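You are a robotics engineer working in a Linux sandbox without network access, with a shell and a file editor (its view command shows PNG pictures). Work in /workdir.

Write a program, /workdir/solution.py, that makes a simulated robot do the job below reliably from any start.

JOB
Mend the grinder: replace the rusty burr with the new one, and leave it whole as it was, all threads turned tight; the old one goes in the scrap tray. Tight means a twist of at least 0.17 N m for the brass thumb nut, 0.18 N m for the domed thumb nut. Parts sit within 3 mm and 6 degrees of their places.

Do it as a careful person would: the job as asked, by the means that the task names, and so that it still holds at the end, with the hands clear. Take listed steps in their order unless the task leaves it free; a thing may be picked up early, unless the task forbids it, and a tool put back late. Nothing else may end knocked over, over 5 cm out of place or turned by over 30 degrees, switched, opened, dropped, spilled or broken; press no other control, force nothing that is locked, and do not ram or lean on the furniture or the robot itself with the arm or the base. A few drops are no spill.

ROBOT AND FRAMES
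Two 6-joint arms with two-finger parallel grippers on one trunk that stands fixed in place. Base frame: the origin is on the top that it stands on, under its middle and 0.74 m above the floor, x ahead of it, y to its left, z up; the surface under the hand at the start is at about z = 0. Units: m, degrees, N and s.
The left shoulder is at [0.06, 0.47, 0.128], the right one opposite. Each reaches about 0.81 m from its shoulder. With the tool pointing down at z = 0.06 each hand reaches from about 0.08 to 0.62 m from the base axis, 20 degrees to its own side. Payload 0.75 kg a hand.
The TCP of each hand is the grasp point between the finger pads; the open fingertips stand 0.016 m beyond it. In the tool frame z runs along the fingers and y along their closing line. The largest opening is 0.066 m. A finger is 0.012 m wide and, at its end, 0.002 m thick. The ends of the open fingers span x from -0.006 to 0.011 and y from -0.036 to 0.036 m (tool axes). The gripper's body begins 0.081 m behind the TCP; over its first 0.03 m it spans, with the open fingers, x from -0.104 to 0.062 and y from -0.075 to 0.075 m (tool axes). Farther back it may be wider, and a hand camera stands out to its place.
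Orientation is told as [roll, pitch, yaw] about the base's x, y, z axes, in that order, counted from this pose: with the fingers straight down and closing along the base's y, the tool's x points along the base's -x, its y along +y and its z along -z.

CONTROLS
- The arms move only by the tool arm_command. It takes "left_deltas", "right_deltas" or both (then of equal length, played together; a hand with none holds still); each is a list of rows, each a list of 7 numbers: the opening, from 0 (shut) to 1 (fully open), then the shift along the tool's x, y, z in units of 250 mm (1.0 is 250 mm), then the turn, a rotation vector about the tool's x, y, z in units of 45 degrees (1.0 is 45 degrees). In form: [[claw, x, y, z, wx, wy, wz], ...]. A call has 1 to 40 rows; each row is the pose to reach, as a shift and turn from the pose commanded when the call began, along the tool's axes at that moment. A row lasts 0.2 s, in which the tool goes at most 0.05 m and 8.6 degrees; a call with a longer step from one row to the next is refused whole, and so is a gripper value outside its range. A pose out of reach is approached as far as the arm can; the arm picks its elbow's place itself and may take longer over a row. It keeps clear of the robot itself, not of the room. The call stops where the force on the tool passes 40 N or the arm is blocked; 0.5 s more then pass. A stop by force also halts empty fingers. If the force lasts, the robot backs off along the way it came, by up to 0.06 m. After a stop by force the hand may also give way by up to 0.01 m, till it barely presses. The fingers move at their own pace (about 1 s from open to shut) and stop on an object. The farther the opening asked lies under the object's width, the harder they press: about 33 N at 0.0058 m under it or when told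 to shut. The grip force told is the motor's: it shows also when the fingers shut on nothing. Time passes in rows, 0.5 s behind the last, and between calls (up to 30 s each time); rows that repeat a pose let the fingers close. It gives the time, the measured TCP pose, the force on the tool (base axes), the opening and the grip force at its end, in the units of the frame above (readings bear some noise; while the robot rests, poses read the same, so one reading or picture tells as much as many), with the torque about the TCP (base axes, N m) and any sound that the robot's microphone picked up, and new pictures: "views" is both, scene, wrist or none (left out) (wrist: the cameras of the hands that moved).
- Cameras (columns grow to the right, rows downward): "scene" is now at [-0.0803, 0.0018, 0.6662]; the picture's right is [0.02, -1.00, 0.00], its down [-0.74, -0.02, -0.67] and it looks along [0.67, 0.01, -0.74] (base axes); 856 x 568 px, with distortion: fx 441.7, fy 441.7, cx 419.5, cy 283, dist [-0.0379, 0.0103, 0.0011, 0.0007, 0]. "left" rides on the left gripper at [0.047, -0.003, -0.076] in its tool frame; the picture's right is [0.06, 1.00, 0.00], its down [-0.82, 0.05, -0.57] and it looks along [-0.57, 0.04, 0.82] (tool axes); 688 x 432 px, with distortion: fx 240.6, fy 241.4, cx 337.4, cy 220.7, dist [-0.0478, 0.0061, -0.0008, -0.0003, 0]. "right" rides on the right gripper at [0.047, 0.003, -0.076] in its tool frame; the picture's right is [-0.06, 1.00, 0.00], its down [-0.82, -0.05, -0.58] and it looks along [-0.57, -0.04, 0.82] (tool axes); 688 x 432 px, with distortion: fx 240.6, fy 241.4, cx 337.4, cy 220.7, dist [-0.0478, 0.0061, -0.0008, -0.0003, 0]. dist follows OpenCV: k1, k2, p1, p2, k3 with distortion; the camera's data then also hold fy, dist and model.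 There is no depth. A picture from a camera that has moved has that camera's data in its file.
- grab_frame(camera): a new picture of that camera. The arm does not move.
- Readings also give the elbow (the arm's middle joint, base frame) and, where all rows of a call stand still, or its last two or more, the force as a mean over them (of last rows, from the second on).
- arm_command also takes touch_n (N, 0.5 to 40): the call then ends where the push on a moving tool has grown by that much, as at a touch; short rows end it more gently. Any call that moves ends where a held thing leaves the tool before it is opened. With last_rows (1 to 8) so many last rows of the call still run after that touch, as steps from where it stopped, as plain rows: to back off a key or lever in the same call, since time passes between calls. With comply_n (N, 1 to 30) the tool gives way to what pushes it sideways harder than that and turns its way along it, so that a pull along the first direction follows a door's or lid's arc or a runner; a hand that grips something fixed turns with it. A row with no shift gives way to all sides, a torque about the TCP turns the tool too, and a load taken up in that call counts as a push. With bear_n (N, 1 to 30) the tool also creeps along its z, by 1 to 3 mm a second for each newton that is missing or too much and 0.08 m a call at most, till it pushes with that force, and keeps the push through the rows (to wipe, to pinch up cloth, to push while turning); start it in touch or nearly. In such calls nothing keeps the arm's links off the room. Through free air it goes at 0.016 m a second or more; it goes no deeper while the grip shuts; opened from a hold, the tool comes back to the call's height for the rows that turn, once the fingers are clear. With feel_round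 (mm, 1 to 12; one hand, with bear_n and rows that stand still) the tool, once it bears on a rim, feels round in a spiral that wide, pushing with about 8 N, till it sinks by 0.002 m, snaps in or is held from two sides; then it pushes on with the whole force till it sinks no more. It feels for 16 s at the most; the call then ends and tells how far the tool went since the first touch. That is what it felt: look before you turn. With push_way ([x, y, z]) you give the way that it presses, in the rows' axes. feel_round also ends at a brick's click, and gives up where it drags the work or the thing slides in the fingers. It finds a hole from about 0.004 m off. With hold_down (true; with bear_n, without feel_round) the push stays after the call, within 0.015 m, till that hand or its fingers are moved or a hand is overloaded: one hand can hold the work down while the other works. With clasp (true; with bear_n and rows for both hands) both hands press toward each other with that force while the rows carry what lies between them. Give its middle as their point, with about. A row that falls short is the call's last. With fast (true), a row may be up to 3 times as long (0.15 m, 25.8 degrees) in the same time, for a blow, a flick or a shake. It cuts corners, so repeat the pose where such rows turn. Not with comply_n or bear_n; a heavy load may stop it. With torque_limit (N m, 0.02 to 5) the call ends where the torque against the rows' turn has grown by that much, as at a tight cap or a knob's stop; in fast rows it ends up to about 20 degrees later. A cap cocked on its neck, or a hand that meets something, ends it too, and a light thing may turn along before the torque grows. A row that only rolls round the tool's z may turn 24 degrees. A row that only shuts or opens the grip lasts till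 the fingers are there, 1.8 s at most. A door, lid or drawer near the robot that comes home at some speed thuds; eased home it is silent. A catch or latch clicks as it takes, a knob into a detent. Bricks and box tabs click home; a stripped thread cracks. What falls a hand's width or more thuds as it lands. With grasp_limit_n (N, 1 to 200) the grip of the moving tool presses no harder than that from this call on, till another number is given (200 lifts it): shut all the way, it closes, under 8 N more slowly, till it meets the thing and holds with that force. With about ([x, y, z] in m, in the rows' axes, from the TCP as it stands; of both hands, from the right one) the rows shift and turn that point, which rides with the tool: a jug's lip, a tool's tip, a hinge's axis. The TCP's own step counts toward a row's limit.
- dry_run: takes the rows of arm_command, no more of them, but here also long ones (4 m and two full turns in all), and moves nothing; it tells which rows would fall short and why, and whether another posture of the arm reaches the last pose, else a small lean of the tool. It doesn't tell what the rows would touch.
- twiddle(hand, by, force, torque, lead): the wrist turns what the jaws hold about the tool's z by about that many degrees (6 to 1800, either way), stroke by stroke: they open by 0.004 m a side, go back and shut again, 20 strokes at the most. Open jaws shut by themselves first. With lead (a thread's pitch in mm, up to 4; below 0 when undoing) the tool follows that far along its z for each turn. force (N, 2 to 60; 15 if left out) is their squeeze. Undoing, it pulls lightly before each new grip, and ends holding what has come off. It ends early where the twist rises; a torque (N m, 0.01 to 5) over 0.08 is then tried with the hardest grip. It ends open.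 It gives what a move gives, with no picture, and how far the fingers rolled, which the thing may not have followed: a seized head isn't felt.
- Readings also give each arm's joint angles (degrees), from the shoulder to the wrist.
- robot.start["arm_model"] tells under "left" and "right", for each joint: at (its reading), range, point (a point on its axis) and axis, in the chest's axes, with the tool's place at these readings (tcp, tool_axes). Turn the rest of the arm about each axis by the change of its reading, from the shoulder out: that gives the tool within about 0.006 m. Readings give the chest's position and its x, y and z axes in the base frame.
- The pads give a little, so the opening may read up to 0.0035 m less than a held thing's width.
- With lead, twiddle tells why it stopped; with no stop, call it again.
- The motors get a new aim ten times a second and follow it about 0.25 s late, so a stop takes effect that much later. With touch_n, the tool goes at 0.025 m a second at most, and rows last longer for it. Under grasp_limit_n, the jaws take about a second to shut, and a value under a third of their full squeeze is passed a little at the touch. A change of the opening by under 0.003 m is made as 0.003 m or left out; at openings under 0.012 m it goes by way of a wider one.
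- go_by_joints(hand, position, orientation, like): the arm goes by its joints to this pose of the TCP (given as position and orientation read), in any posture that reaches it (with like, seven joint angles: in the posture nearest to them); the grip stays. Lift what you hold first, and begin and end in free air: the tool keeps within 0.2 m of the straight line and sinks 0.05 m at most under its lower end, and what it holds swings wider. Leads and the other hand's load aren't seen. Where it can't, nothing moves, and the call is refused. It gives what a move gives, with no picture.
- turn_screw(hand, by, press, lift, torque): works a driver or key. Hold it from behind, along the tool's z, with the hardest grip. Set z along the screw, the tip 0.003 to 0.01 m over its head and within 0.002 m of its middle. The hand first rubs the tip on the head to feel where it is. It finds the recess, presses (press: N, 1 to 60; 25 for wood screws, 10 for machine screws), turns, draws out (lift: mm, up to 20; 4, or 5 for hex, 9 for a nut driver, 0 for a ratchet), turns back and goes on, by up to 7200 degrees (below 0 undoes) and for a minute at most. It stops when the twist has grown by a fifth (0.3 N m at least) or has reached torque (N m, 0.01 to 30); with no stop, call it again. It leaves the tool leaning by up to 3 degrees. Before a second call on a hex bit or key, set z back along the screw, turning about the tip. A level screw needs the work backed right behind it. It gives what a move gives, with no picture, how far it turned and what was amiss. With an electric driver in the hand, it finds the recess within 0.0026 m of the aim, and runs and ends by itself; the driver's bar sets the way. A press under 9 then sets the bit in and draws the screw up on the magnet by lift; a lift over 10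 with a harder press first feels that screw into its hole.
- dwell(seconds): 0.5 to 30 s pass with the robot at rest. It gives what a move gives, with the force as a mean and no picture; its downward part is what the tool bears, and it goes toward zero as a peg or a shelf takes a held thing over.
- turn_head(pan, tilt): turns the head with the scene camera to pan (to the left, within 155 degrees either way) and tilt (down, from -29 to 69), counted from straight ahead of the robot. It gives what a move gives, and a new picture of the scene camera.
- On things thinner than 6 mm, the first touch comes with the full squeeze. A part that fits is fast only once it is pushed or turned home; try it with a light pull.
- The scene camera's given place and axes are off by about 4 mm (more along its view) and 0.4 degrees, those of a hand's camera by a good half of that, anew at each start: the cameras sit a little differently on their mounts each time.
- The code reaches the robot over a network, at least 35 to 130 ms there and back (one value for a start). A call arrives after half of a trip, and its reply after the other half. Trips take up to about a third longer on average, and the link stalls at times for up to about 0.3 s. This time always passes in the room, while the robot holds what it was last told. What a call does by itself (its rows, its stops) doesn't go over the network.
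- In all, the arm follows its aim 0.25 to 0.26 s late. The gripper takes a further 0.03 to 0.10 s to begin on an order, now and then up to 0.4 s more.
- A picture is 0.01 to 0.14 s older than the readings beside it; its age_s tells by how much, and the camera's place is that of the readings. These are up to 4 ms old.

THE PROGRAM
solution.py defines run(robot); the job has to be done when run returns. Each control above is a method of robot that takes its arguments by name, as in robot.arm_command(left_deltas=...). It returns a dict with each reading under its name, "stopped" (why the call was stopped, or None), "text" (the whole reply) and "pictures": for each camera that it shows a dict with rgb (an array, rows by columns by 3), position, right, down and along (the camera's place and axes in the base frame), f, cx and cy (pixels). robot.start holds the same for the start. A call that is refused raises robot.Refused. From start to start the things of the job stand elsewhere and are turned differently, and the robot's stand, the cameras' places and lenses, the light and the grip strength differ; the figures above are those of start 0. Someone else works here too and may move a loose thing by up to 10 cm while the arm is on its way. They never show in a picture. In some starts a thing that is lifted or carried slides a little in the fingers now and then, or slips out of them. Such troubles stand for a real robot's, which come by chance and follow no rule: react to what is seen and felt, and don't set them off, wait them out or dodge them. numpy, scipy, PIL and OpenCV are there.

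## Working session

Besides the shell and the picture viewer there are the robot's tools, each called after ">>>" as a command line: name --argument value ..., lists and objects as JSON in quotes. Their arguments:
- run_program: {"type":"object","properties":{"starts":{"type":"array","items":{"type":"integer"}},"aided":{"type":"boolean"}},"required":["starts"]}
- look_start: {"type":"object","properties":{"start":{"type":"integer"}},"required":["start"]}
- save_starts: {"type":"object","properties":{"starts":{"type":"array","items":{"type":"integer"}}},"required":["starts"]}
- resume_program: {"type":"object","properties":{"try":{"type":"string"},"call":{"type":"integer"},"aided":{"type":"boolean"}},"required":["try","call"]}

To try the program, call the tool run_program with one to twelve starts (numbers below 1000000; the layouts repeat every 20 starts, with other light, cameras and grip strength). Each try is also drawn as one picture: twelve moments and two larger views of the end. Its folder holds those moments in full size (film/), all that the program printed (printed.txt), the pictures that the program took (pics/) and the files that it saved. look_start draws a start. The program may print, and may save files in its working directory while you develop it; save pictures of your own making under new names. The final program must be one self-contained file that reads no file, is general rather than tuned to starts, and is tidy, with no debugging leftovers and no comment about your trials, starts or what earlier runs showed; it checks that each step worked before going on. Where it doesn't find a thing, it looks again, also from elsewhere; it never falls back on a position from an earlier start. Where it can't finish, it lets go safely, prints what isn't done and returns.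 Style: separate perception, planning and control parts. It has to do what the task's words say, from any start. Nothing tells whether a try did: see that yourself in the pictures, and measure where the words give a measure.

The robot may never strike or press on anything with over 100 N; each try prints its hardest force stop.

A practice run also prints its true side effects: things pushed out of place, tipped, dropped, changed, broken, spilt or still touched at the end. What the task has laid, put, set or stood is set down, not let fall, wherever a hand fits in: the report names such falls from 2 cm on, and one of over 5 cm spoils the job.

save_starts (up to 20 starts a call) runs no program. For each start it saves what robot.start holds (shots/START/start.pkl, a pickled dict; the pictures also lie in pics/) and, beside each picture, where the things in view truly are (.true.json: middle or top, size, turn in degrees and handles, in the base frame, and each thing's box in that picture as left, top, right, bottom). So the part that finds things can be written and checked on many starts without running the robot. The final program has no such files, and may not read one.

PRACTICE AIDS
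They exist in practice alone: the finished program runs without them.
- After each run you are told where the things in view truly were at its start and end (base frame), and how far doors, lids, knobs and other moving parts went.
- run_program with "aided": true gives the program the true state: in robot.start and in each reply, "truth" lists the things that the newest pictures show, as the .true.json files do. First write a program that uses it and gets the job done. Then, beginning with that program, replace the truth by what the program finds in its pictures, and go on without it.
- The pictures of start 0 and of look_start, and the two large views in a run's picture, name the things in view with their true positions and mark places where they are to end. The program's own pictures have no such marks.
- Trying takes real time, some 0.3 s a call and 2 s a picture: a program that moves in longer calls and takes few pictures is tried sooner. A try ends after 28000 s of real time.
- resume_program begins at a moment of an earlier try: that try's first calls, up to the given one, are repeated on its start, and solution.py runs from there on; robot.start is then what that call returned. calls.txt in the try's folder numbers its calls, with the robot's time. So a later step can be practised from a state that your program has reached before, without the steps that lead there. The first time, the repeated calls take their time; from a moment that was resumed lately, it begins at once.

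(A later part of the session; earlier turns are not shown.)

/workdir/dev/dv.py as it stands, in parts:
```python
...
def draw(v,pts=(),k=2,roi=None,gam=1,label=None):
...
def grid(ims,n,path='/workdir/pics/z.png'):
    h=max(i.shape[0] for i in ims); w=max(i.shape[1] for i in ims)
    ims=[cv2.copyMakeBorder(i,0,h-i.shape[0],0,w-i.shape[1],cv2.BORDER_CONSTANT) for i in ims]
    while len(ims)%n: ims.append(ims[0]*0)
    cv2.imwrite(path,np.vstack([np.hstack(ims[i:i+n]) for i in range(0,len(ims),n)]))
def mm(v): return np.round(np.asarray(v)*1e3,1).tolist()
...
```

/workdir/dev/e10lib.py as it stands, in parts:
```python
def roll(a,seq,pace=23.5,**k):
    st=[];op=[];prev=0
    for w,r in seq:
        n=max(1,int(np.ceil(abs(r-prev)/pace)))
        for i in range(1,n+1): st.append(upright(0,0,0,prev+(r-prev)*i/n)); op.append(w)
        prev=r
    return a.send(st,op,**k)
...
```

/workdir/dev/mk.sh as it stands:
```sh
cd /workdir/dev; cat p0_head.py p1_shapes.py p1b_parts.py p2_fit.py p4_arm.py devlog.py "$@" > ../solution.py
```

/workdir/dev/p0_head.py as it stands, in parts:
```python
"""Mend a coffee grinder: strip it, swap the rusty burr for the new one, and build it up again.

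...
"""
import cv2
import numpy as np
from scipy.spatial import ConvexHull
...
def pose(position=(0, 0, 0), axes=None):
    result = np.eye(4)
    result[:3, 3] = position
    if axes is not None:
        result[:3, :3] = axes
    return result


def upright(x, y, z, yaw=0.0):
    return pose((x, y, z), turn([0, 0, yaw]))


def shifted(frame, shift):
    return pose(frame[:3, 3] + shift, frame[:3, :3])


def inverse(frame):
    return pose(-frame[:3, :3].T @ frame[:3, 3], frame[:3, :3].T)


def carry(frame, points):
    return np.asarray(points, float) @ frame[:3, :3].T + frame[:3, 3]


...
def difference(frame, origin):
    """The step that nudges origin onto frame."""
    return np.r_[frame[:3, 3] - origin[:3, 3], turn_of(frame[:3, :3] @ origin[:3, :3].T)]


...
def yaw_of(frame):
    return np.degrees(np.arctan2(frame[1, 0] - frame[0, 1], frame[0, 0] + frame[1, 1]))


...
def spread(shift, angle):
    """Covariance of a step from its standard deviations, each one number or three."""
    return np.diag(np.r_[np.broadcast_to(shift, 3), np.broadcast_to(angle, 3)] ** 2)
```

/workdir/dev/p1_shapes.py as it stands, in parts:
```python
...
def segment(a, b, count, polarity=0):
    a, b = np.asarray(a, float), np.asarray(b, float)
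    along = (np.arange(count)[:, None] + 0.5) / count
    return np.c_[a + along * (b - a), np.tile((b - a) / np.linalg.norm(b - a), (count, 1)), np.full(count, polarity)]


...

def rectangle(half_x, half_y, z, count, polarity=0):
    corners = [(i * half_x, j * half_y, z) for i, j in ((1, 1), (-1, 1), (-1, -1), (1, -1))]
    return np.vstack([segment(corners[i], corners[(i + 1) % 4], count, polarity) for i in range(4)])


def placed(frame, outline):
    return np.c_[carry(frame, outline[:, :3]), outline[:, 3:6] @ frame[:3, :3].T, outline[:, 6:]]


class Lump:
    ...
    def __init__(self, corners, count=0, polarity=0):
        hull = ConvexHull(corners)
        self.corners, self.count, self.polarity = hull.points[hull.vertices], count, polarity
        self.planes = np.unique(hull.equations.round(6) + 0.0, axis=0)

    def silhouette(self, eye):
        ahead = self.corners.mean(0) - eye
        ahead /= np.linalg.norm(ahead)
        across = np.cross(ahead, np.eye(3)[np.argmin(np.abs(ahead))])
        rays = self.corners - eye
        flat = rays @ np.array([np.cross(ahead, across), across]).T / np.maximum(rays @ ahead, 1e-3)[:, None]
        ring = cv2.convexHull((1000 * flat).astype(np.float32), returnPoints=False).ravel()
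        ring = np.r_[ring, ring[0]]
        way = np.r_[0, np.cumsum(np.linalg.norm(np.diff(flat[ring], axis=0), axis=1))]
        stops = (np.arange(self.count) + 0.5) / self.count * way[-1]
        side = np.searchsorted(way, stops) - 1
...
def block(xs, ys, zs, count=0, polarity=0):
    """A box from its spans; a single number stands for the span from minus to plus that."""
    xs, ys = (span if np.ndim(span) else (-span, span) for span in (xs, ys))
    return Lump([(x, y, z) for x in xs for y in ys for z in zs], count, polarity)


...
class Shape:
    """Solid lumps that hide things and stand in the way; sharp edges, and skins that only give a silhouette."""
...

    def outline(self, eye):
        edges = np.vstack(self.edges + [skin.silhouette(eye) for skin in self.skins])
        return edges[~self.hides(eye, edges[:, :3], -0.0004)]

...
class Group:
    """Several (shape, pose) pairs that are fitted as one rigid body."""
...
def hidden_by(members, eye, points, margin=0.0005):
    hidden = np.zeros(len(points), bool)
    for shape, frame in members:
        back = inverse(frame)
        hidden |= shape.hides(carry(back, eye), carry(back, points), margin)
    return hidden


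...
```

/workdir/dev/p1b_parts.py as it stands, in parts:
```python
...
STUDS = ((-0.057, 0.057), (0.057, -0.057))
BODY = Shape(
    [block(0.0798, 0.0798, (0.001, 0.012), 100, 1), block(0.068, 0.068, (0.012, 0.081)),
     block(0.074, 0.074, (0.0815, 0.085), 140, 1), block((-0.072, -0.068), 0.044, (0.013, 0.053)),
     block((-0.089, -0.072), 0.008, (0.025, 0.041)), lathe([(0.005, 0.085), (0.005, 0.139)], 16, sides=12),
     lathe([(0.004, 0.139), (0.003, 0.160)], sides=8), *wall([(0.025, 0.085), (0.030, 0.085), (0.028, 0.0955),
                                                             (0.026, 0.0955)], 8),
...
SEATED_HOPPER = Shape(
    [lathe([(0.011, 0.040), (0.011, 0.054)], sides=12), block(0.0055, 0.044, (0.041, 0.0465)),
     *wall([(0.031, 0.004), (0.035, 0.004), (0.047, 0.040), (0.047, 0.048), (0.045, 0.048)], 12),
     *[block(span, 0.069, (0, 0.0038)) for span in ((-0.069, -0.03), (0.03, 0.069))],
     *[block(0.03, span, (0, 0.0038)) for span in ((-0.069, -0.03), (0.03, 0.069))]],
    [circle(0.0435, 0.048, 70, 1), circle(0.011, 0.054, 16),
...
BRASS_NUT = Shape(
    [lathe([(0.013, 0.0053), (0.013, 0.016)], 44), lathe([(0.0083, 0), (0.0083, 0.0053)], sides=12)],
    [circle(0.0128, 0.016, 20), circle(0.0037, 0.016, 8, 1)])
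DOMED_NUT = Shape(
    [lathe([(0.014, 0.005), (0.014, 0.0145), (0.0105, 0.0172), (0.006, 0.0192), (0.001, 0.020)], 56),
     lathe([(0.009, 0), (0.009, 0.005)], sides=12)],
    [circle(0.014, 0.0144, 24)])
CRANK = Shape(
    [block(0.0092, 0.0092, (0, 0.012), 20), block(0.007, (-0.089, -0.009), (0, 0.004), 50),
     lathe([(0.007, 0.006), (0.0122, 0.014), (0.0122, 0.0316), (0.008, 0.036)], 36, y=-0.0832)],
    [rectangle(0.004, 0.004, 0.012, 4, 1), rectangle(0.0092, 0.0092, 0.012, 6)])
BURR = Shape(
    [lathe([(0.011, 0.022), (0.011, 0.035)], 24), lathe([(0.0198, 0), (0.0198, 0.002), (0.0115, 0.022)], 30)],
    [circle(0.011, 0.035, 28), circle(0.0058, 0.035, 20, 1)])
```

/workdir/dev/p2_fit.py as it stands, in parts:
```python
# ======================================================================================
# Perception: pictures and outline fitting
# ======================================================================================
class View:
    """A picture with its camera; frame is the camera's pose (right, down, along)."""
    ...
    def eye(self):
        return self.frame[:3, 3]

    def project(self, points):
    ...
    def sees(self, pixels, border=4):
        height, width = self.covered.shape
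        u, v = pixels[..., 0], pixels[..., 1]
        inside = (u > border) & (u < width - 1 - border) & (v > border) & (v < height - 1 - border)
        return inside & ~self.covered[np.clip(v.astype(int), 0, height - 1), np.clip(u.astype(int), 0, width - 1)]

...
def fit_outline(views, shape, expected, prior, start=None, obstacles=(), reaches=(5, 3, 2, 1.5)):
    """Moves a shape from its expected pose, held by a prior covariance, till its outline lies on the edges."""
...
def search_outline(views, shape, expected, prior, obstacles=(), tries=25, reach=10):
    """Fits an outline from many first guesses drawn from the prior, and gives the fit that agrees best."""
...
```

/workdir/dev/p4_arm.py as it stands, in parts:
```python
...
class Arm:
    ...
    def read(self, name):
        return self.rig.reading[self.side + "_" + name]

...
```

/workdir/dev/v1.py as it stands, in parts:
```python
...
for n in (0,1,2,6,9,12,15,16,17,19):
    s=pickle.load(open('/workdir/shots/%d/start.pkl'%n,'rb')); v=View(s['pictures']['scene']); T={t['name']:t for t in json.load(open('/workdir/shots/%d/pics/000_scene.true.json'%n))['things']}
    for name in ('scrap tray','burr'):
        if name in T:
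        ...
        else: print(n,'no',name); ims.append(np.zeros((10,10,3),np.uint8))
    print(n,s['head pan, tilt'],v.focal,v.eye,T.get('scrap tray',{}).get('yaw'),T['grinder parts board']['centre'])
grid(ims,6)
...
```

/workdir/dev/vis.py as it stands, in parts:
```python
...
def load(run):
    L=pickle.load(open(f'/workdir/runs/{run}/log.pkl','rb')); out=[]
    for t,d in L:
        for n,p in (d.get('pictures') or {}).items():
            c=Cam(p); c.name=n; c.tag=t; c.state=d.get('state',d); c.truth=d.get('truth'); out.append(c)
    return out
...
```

View /workdir/pics/z.png

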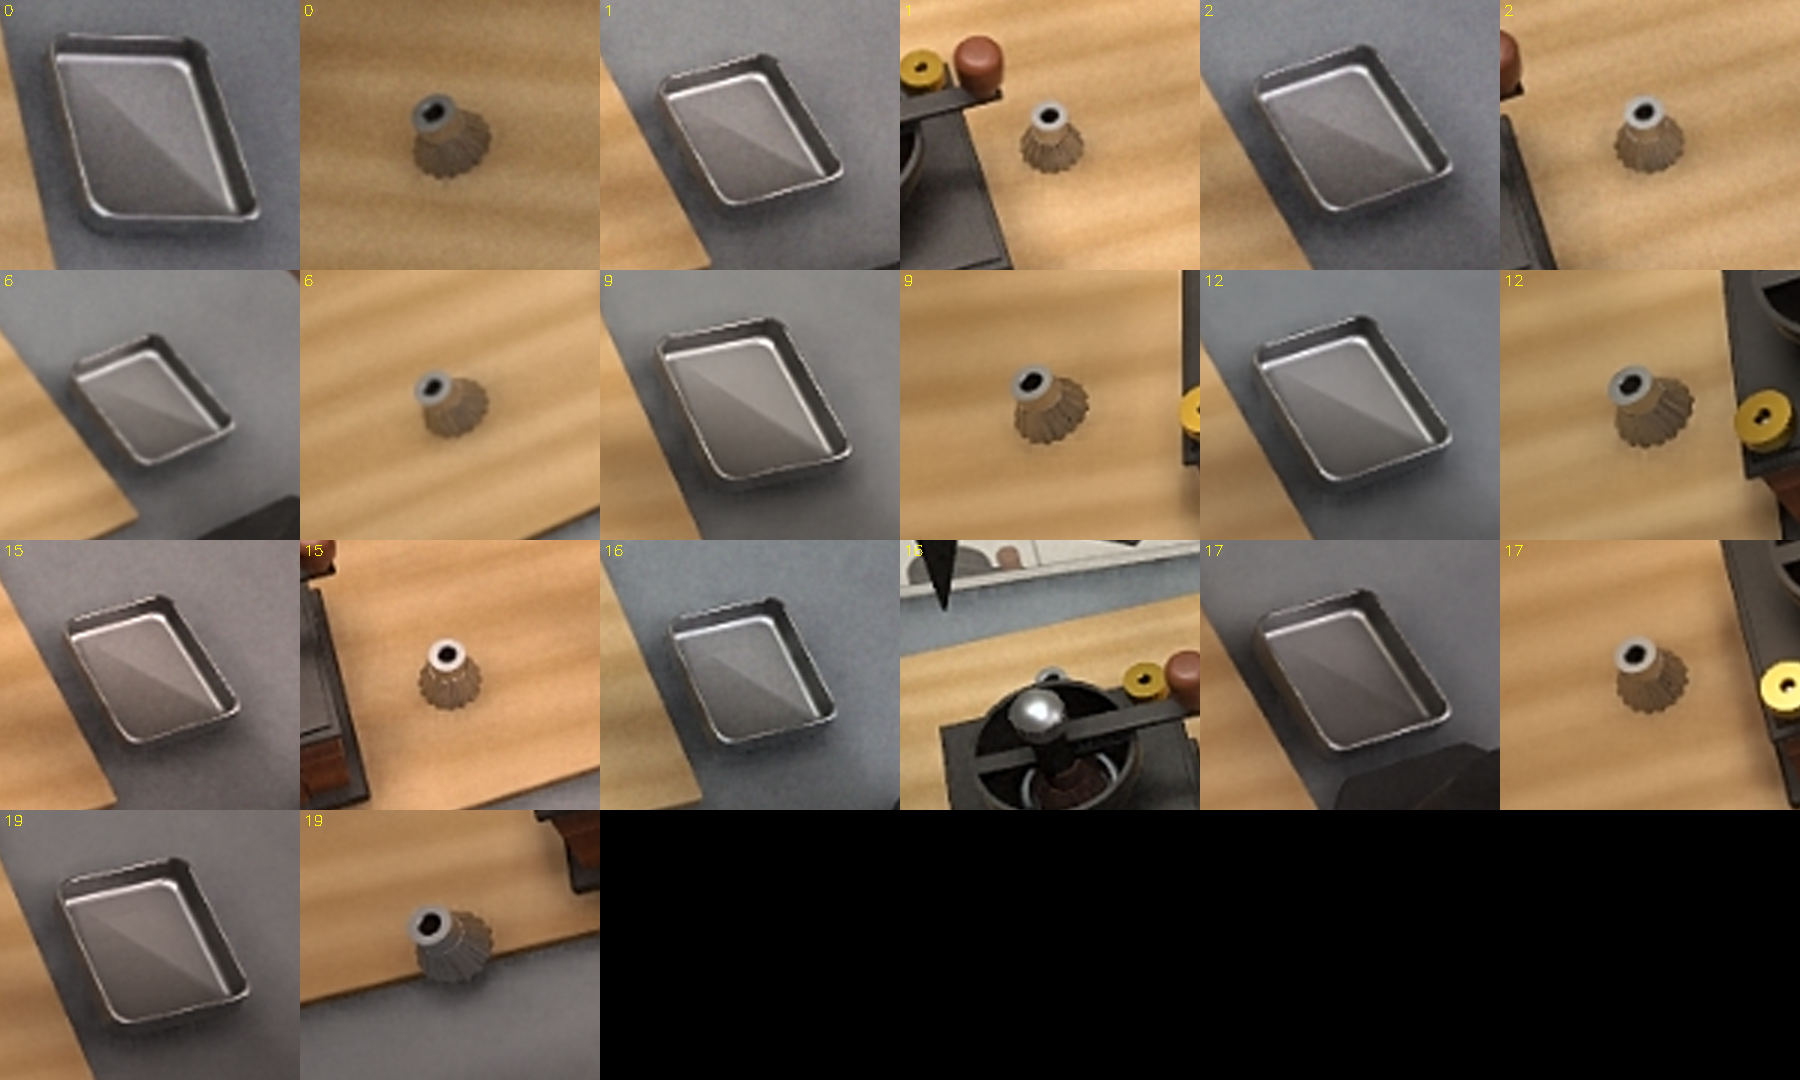

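View /workdir/runs/012_start4/film.png

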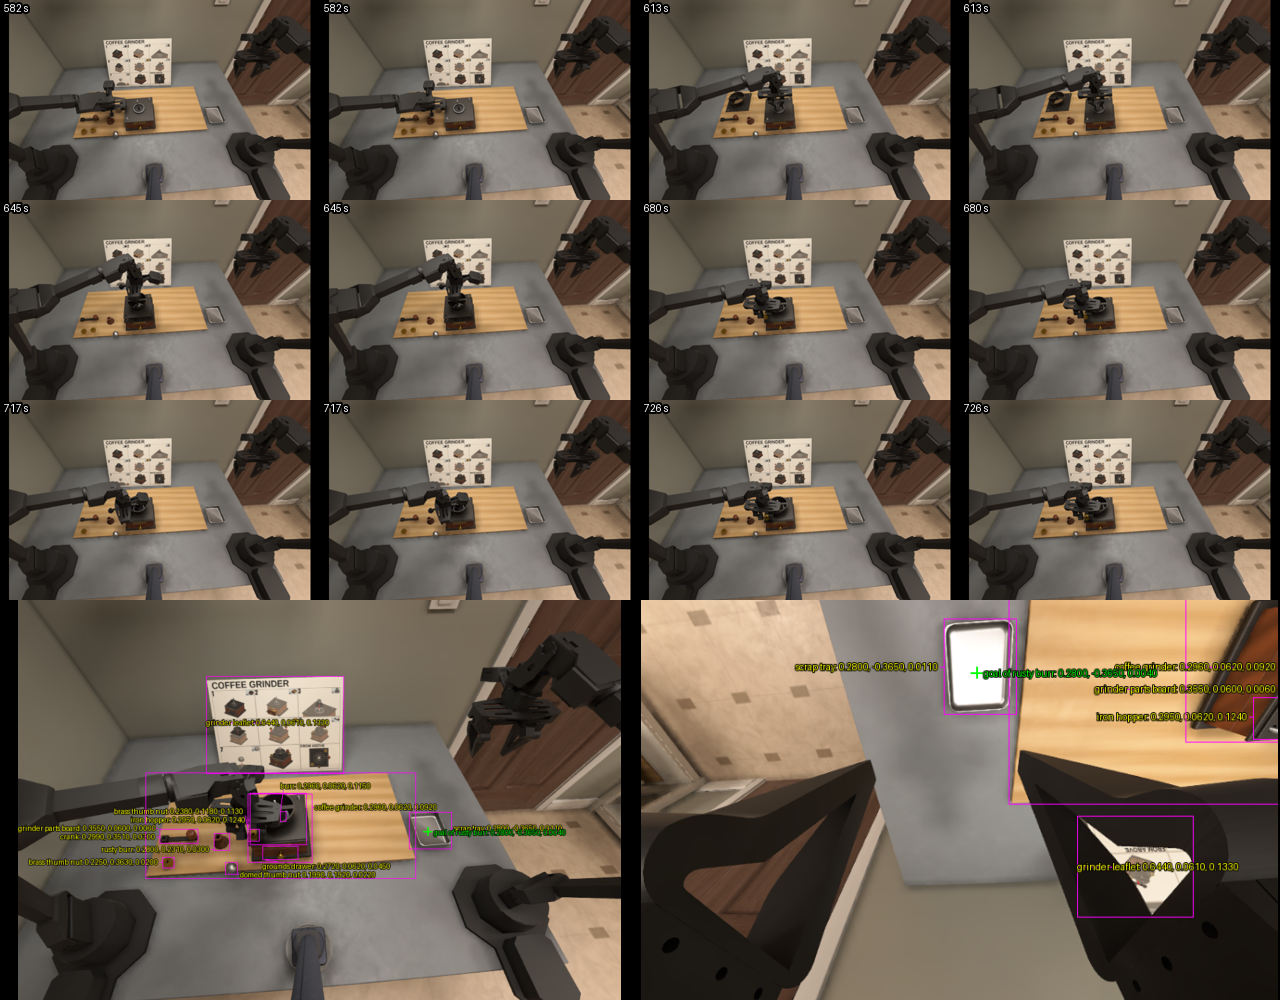

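```bash
cd /workdir/dev; df -h /workdir | tail -1; ls ../runs/012_start4/pics | head -8; du -sh ../runs/012_start4; head -5 ../runs/012_start4/calls.txt | cut -c1-200
python - <<'E'
s=open('p1_shapes.py').read()
s=s.replace('''        self.planes = np.unique(hull.equations.round(6) + 0.0, axis=0)
''','''        self.planes = np.unique(hull.equations.round(6) + 0.0, axis=0)
        self.faces = hull.points[hull.simplices]

    def surface(self, spacing):
        """Points that cover the faces."""
        points = []
        for face in self.faces:
            count = int(np.ceil(np.linalg.norm(face - np.roll(face, 1, 0), axis=1).max() / spacing))
            i, j = np.triu_indices(count + 1)
            points.append(np.c_[i, j - i, count - j] @ face / count)
        return np.vstack(points)
''')
s=s.replace('''    def outline(self, eye):
        edges = np.vstack(self.edges + ''','''    @cached_property
    def cloud(self):
        """Points that cover the solids."""
        spacing = max(0.004, self.radius / 30)
        points = np.vstack([lump.surface(spacing) for lump in self.lumps])
        return points[np.unique(np.round(points / spacing), axis=0, return_index=True)[1]]

    def outline(self, eye):
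        edges = np.vstack(self.edges + ''')
open('p1_shapes.py','w').write(s)
h=open('p0_head.py').read()
h=h.replace('import cv2\n','from dataclasses import dataclass\nfrom functools import cached_property, lru_cache\n\nimport cv2\n')
open('p0_head.py','w').write(h)
p=open('p1b_parts.py').read()
p+='''BOARD = Shape([block(0.16, 0.36, (-0.012, 0))], [rectangle(0.16, 0.36, 0, 40, -1)])
TRAY = Shape(
    [block(0.054, 0.044, (0, 0.004)), *[block(0.055, span, (0, 0.022)) for span in ((-0.045, -0.042), (0.042, 0.045))],
     *[block(span, 0.045, (0, 0.022)) for span in ((-0.055, -0.052), (0.052, 0.055))]],
    [rectangle(0.0555, 0.0455, 0.022, 16), rectangle(0.050, 0.040, 0.005, 12)])


'''
open('p1b_parts.py','w').write(p)
f=open('p2_fit.py').read()
f+='''def edge_maps(view, tolerance):
    """How strong an edge lies near each pixel, less the clutter round it: 16 maps by the way to the
    brighter side, then 16 for either side."""
    gx, gy = (cv2.Sobel(view.image, cv2.CV_32F, *order, scale=1 / 8) for order in ((1, 0), (0, 1)))
    whole = np.sqrt((gx * gx + gy * gy).sum(2)) + 1e-3
    floor = 2 + 2 * np.median(whole)
    kernel = cv2.getStructuringElement(cv2.MORPH_ELLIPSE, (2 * tolerance + 1,) * 2)
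    maps = np.zeros((32, *whole.shape), np.float32)
    for index in range(8):
        change = gx * np.float32(np.cos(index * np.pi / 8)) + gy * np.float32(np.sin(index * np.pi / 8))
        strength = (np.linalg.norm(change, axis=2) / whole) ** 8 * whole ** 2 / (whole ** 2 + floor ** 2)
        brighter = change.sum(2) > 0
        for slots, layer in (([index], strength * brighter), ([index + 8], strength * ~brighter),
                             ([index + 16, index + 24], strength)):
            layer = cv2.dilate(layer, kernel)
            maps[slots] = layer - 0.5 * cv2.blur(layer, (10 * tolerance + 1,) * 2)
    return maps


def detect(view, shape, rests, spots, pitch, obstacles=(), keep=8, tile=0.08):
    """Tries a shape in each resting pose at each spot; gives the best distinct poses with their scores."""
    spots = spots[view.sees(view.project(spots), -20) & ((spots - view.eye) @ view.frame[:3, 2] > 0.04)]
    if not len(spots):
        return []
    distance = np.percentile(np.linalg.norm(spots - view.eye, axis=1), 20)
    maps = edge_maps(view, int(np.clip(round(0.5 * pitch * view.focal[0] / distance), 1, 6)))
    height, width = view.covered.shape
    scores = np.zeros((len(spots), len(rests)))
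    tiles = np.unique(np.floor(spots / tile), axis=0, return_inverse=True)[1].ravel()
    for members in (np.flatnonzero(tiles == label) for label in range(tiles.max() + 1)):
        centre = spots[members].mean(0)
        for index, rest in enumerate(rests):
            outline = placed(rest, shape.outline(carry(inverse(rest), view.eye - centre)))
            outline = outline[::max(1, len(outline) // 50)]
            along = view.project(centre + outline[:, :3] + 1e-4 * outline[:, 3:6]) - view.project(centre + outline[:, :3])
            way = np.round(np.arctan2(along[:, 0], -along[:, 1]) * 8 / np.pi).astype(int)
            layer = np.where(outline[:, 6] == 0, 16 + way % 16, (way + 8 * (outline[:, 6] < 0)) % 16)
            pixels = view.project(spots[members, None] + outline[:, :3]) + 0.5
            seen = view.sees(pixels)
            u, v = np.clip(pixels[..., 0], 0, width - 1).astype(int), np.clip(pixels[..., 1], 0, height - 1).astype(int)
            scores[members, index] = (maps[layer, v, u] * seen).sum(1) / np.maximum(seen.sum(1), 0.75 * len(outline))
    scores[hidden_by(obstacles, view.eye, spots + [0, 0, 0.008])] = 0
    found = []
    while len(found) < keep and scores.max() > 0:
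        spot, index = np.unravel_index(np.argmax(scores), scores.shape)
        found.append((scores[spot, index], shifted(rests[index], spots[spot])))
        alike = [np.linalg.norm(difference(rest, rests[index])[3:]) < 40 for rest in rests]
        scores[np.ix_(np.linalg.norm(spots - spots[spot], axis=1) < 0.015, alike)] = 0
    return found


'''
open('p2_fit.py','w').write(f)
E
cat > t1.py <<'E'
from dv import *
import json,time
def lattice(xs,ys,z,p): return np.array([(x,y,z) for x in np.arange(*xs,p) for y in np.arange(*ys,p)])
WHOLE=Group([(BODY,np.eye(4)),(SEATED_HOPPER,pose((0,0,.085))),(CRANK,pose((0,0,.139))),(DOMED_NUT,pose((0,0,.151)))]+[(BRASS_NUT,pose((x,y,.089))) for x,y in STUDS])
yaws=lambda per,st:[upright(0,0,0,y) for y in np.arange(0,per,st)]
for n in eval(sys.argv[1]):
    s=pickle.load(open('/workdir/shots/%d/start.pkl'%n,'rb')); v=View(s['pictures']['scene']); T={t['name']:t for t in json.load(open('/workdir/shots/%d/pics/000_scene.true.json'%n))['things']}
    out=[]; obst=[]
    for name,S,rests,sp,p,tile,pr in (('coffee grinder',WHOLE,yaws(360,10),lattice((.12,.55),(-.4,.4),.012,.012),.012,.2,spread([.008,.008,.001],[.2,.2,5])),
          ('grinder parts board',BOARD,yaws(180,2),lattice((.2,.5),(-.2,.3),.012,.012),.012,1,spread([.008,.008,.002],[.3,.3,2])),
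          ('scrap tray',TRAY,yaws(180,10),lattice((.08,.6),(-.6,.6),0,.008),.008,.16,spread([.005,.005,.001],[.2,.2,5])),
          ('burr',BURR,yaws(1,2),lattice((.08,.56),(-.55,.55),.012,.004),.004,.08,spread([.003,.003,.001],[.2,.2,.01]))):
        t0=time.time(); C=detect(v,S,rests,sp,p,obst,tile=tile); t1=time.time()-t0
        M=[(sc,fit_outline([v],S,F,pr,obstacles=obst,reaches=(7,5,3,2,1.5) if p>.01 else (3,2,1.5))) for sc,F in C]
        tr=np.array(T[name]['centre'][:2]) if name in T else np.zeros(2)
        good=lambda m:np.linalg.norm(m.frame[:2,3]-tr)<.02 and (S is not WHOLE or abs(yaw_of(m.frame))<10)
        a=[(round(sc,2),round(m.share,2),m.count,mm(m.frame[:2,3]-tr),round(yaw_of(m.frame),1)) for sc,m in M if good(m)]; b=[(round(sc,2),round(m.share,2),m.count) for sc,m in M if not good(m)]
        out.append('%s %s | %s %.1fs'%(name[-5:],a[:1],(b[0][0],max(x[1] for x in b)) if b else '',t1))
        if S is WHOLE: G=max(M,key=lambda x:x[1].share)[1].frame; obst=[(s_,G@f) for s_,f in WHOLE.members]
    print(n,' ; '.join(out).replace('np.float64',''))
E
(python t1.py 'range(0,10)' > /tmp/a.txt & python t1.py 'range(10,20)' > /tmp/b.txt; wait); cat /tmp/a.txt /tmp/b.txt
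```

```text
/dev/vda        252G  2.0G   80G   3% /
453_left.json
453_left.png
455_left.json
455_left.png
457_left.json
457_left.png
460_left.json
460_left.png
51M	../runs/012_start4
1 2.8 s arm_command
2 6.8 s arm_command
3 6.9 s grab_frame
4 9.4 s arm_command
5 10.3 s arm_command
0 inder [((0.59), (0.72), 425, [-1.7, -0.7], (-0.5))] | ((0.52), (0.61)) 4.2s ; board [] | ((0.4), (0.58)) 0.7s ;  tray [((0.59), (0.56), 48, [-7.0, -3.1], (-0.4))] | ((0.48), (0.67)) 1.5s ; burr [((0.58), (0.69), 66, [0.9, 2.8], (-0.0))] | ((0.41), (0.45)) 0.6s
1 inder [((0.67), (0.77), 478, [2.6, -3.6], (-0.3))] | ((0.64), (0.67)) 3.7s ; board [] | ((0.38), (0.56)) 0.7s ;  tray [((0.62), (0.48), 41, [-0.4, -3.0], (-0.4))] | ((0.47), (0.44)) 1.6s ; burr [((0.68), (0.52), 50, [1.5, -3.8], (0.0))] | ((0.3), (0.43)) 0.6s
2 inder [((0.59), (0.7), 422, [-1.7, -0.6], (0.6))] | ((0.5), (0.62)) 4.0s ; board [] | ((0.4), (0.58)) 0.6s ;  tray [((0.59), (0.44), 38, [2.0, 5.7], (0.3))] | ((0.5), (0.41)) 1.4s ; burr [((0.61), (0.6), 58, [-0.9, 0.6], (-0.0))] | ((0.37), (0.42)) 0.8s
3 inder [((0.6), (0.74), 438, [6.4, -1.4], (-0.4))] | ((0.52), (0.62)) 3.9s ; board [] | ((0.42), (0.57)) 0.8s ;  tray [((0.62), (0.45), 39, [2.4, -2.5], (-0.6))] | ((0.49), (0.52)) 1.5s ; burr [((0.62), (0.57), 55, [7.4, 0.3], (-0.0))] | ((0.4), (0.45)) 0.9s
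4 inder [((0.59), (0.67), 412, [-0.9, 3.0], (0.6))] | ((0.53), (0.57)) 3.7s ; board [] | ((0.42), (0.51)) 0.7s ;  tray [((0.62), (0.4), 34, [3.1, 4.9], (0.7))] | ((0.58), (0.51)) 1.4s ; burr [((0.66), (0.49), 47, [-2.1, 3.8], (0.0))] | ((0.35), (0.41)) 0.5s
5 inder [((0.64), (0.43), 262, [0.5, -2.0], (-0.1))] | ((0.62), (0.31)) 3.6s ; board [] | ((0.38), (0.42)) 0.7s ;  tray [((0.56), (0.56), 48, [2.0, 6.0], (0.4))] | ((0.53), (0.69)) 1.4s ; burr [((0.6), (0.82), 79, [-0.1, -3.8], (-0.0))] | ((0.3), (0.39)) 0.6s
6 inder [((0.63), (0.69), 412, [-3.4, -1.8], (0.1))] | ((0.57), (0.53)) 3.7s ; board [] | ((0.37), (0.58)) 0.8s ;  tray [((0.63), (0.45), 39, [-3.4, 0.7], (-0.5))] | ((0.53), (0.71)) 1.6s ; burr [((0.64), (0.62), 60, [-4.3, -2.2], (0.0))] | ((0.43), (0.5)) 0.6s
7 inder [((0.67), (0.78), 472, [-0.8, -1.4], (0.1))] | ((0.62), (0.69)) 3.7s ; board [] | ((0.41), (0.58)) 0.8s ;  tray [((0.62), (0.53), 46, [0.8, -2.2], (0.2))] | ((0.5), (0.51)) 1.6s ; burr [((0.64), (0.72), 69, [-1.4, -1.2], (0.0))] | ((0.41), (0.45)) 0.6s
8 inder [((0.56), (0.68), 395, [-2.5, 0.7], (-0.0))] | ((0.49), (0.56)) 3.8s ; board [] | ((0.39), (0.57)) 0.7s ;  tray [((0.61), (0.48), 41, [-4.4, 1.8], (-0.1))] | ((0.48), (0.59)) 1.3s ; burr [((0.6), (0.64), 61, [-2.9, 1.9], (-0.0))] | ((0.45), (0.45)) 0.6s
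9 inder [((0.6), (0.46), 281, [0.0, -1.5], (0.1))] | ((0.52), (0.35)) 4.0s ; board [] | ((0.36), (0.43)) 0.8s ;  tray [((0.58), (0.53), 46, [-1.0, 5.9], (-0.2))] | ((0.53), (0.56)) 1.4s ; burr [((0.62), (0.75), 72, [-1.9, -3.5], (0.0))] | ((0.4), (0.45)) 0.6s
10 inder [((0.61), (0.45), 275, [-3.8, -5.8], (0.1))] | ((0.56), (0.41)) 4.2s ; board [] | ((0.36), (0.4)) 0.6s ;  tray [((0.6), (0.56), 48, [-9.0, 1.8], (0.0))] | ((0.49), (0.55)) 1.4s ; burr [((0.63), (0.45), 43, [-5.2, -6.2], (-0.0))] | ((0.32), (0.48)) 0.7s
11 inder [((0.62), (0.71), 424, [0.0, 6.7], (0.5))] | ((0.56), (0.61)) 3.7s ; board [] | ((0.37), (0.51)) 0.6s ;  tray [((0.61), (0.5), 43, [2.6, 6.9], (0.2))] | ((0.52), (0.67)) 1.4s ; burr [((0.63), (0.7), 67, [-1.6, 6.4], (-0.0))] | ((0.45), (0.44)) 0.7s
12 inder [((0.62), (0.77), 457, [2.8, 1.0], (0.3))] | ((0.54), (0.67)) 4.1s ; board [] | ((0.39), (0.56)) 0.7s ;  tray [((0.58), (0.4), 34, [0.6, 4.9], (0.3))] | ((0.51), (0.51)) 1.6s ; burr [((0.62), (0.86), 83, [2.0, 0.8], (0.0))] | ((0.4), (0.48)) 0.8s
13 inder [((0.64), (0.78), 468, [4.6, -7.0], (0.0))] | ((0.56), (0.67)) 3.8s ; board [] | ((0.39), (0.52)) 0.9s ;  tray [((0.61), (0.34), 29, [6.4, -9.8], (0.8))] | ((0.48), (0.44)) 1.6s ; burr [((0.65), (0.68), 65, [4.8, -7.0], (-0.0))] | ((0.39), (0.46)) 0.7s
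14 inder [((0.64), (0.62), 379, [3.9, -9.0], (-0.2))] | ((0.57), (0.55)) 4.7s ; board [] | ((0.39), (0.52)) 0.9s ;  tray [((0.64), (0.44), 38, [1.3, -9.9], (-0.1))] | ((0.44), (0.57)) 1.4s ; burr [((0.51), (0.63), 60, [5.0, -8.9], (-0.0))] | ((0.45), (0.46)) 0.6s
15 inder [((0.62), (0.77), 465, [3.7, 3.7], (0.3))] | ((0.53), (0.66)) 3.7s ; board [] | ((0.39), (0.59)) 0.7s ;  tray [((0.6), (0.49), 42, [4.3, 3.9], (0.1))] | ((0.51), (0.56)) 1.4s ; burr [((0.68), (0.66), 63, [3.7, 3.8], (0.0))] | ((0.44), (0.54)) 0.5s
16 inder [((0.66), (0.72), 434, [3.2, -0.7], (-0.0))] | ((0.59), (0.64)) 3.6s ; board [] | ((0.36), (0.58)) 0.7s ;  tray [((0.6), (0.47), 40, [2.7, 4.9], (0.2))] | ((0.51), (0.41)) 1.5s ; burr [] | ((0.41), (0.44)) 0.6s
17 inder [((0.58), (0.72), 435, [0.2, 7.4], (0.5))] | ((0.54), (0.63)) 3.6s ; board [] | ((0.37), (0.6)) 0.7s ;  tray [((0.6), (0.51), 44, [2.9, 8.1], (0.6))] | ((0.53), (0.45)) 1.6s ; burr [((0.67), (0.65), 62, [-1.3, 9.5], (-0.0))] | ((0.41), (0.58)) 0.6s
18 inder [((0.59), (0.7), 422, [-4.3, 3.9], (-0.1))] | ((0.57), (0.62)) 3.8s ; board [] | ((0.38), (0.55)) 0.8s ;  tray [((0.64), (0.59), 51, [-5.4, 5.8], (-0.2))] | ((0.55), (0.57)) 1.5s ; burr [((0.62), (0.68), 65, [-3.7, 3.9], (0.0))] | ((0.42), (0.47)) 0.7s
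19 inder [((0.61), (0.65), 396, [-2.6, 0.9], (0.1))] | ((0.58), (0.46)) 3.9s ; board [] | ((0.37), (0.44)) 1.1s ;  tray [((0.58), (0.55), 47, [-1.9, 5.4], (0.3))] | ((0.51), (0.62)) 1.5s ; burr [((0.58), (0.78), 74, [-3.4, -1.5], (0.0))] | ((0.41), (0.41)) 0.5s
```

```bash
cd /workdir/dev; cat > t2.py <<'E'
from dv import *
import json
ims=[]
for n in (0,4):
    s=pickle.load(open('/workdir/shots/%d/start.pkl'%n,'rb')); v=View(s['pictures']['scene']); T={t['name']:t for t in json.load(open('/workdir/shots/%d/pics/000_scene.true.json'%n))['things']}
    B=upright(*T['grinder parts board']['centre'][:2],.012); Y=upright(*T['scrap tray']['centre'][:2],0)
    o=lambda S,F,v=v:placed(F,S.outline(carry(inverse(F),v.eye)))
    ims.append(draw(v,[o(BOARD,B),o(TRAY,Y)],k=1))
    v=View(s['pictures']['right']); m=search_outline([v],TRAY,Y,spread([.012,.012,.004],[.3,.3,3])); print(m.share,m.frame[:3,3]); c=v.project(m.frame[:3,3])
    ims.append(draw(v,[o(TRAY,m.frame,v)],k=4,roi=(max(0,c[0]-100),max(0,c[1]-70),c[0]+100,c[1]+70)))
grid(ims,2)
E
python t2.py
```

```text
0.58 [ 0.273  -0.3166  0.0011]
0.5102040816326531 [ 0.2777 -0.37   -0.0004]
```

View /workdir/pics/z.png

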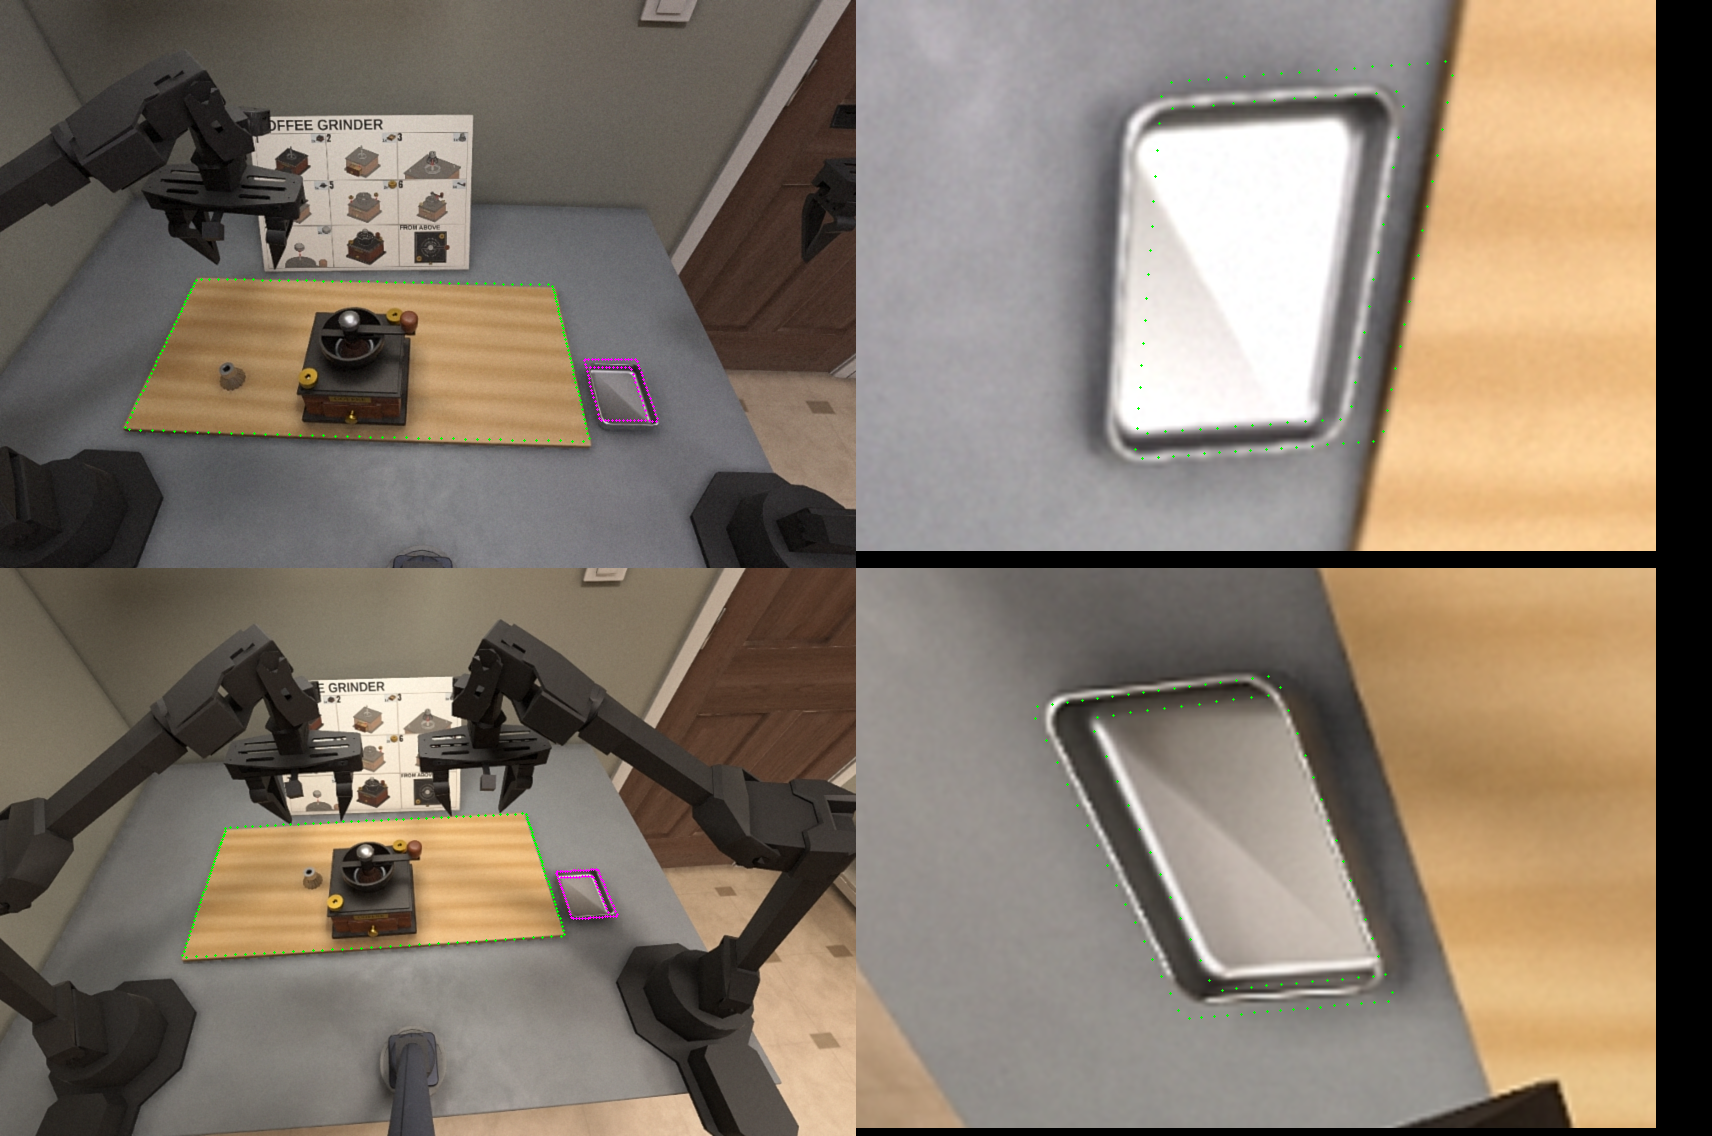

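```bash
cd /workdir/dev; python - <<'E'
s=open('p1_shapes.py').read()
s=s.replace('''def rectangle(half_x, half_y, z, count, polarity=0):
    corners = [(i * half_x, j * half_y, z) for i, j in ((1, 1), (-1, 1), (-1, -1), (1, -1))]
    return np.vstack([segment(corners[i], corners[(i + 1) % 4], count, polarity) for i in range(4)])
''','''def rectangle(half_x, half_y, z, count, polarity=0, rounding=0.0):
    x, y = half_x - rounding, half_y - rounding
    sides = (((x, half_y), (-x, half_y)), ((-half_x, y), (-half_x, -y)), ((-x, -half_y), (x, -half_y)),
             ((half_x, -y), (half_x, y)))
    return np.vstack([segment((*a, z), (*b, z), count, polarity) for a, b in sides])
''')
open('p1_shapes.py','w').write(s)
E
cat > t3.py <<'E'
from dv import *
import json
V=[]
for n in range(20):
    s=pickle.load(open('/workdir/shots/%d/start.pkl'%n,'rb')); T={t['name']:t for t in json.load(open('/workdir/shots/%d/pics/000_scene.true.json'%n))['things']}
    Y=upright(*T['scrap tray']['centre'][:2],0); v=View(s['pictures']['right'])
    if v.sees(v.project(carry(Y,TRAY.corners))).all(): V.append((v,Y))
print(len(V))
def mk(a,b,c,z): return Shape([block(.053,.043,(0,.002)),*[block(.054,sp,(0,.021)) for sp in ((-.044,-.0425),(.0425,.044))],*[block(sp,.044,(0,.021)) for sp in ((-.054,-.0525),(.0525,.054))]],[rectangle(a+.01,a,.022,12,-1,.007),rectangle(b+.01,b,.022,12,1,.007),rectangle(c+.01,c,z,12,-1,.007)])
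S=mk(.0445,.0425,.040,.005); F=[search_outline([v],S,Y,spread([.012,.012,.004],[1,1,2]),tries=30) for v,Y in V]; print([round(m.share,2) for m in F])
p=[.0445,.0425,.040,.005]
def ev(p):
    S=mk(*p); return np.mean([fit_outline([v],S,m.frame,spread([.004,.004,.004],[1,1,2]),reaches=(3,2,1.5)).share for (v,Y),m in zip(V,F)])
best=ev(p)
for it in range(3):
    for i in range(4):
        for d in (-.001,-.0005,.0005,.001):
            q=list(p); q[i]+=d; e=ev(q)
            if e>best: best,p=e,q
    print(mm(p),best)
E
python t3.py
```

```text
19
[np.float64(0.58), np.float64(0.39), np.float64(0.61), np.float64(0.54), np.float64(0.82), np.float64(0.61), np.float64(0.43), np.float64(0.67), np.float64(0.73), np.float64(0.39), np.float64(0.6), np.float64(0.17), np.float64(0.56), np.float64(0.55), np.float64(0.67), np.float64(0.64), np.float64(0.61), np.float64(0.57), np.float64(0.76)]
[45.0, 42.0, 40.5, 5.5] 0.7001594896331739
[45.0, 42.0, 40.5, 6.0] 0.7045454545454545
[45.0, 42.0, 40.5, 6.0] 0.7045454545454545
```

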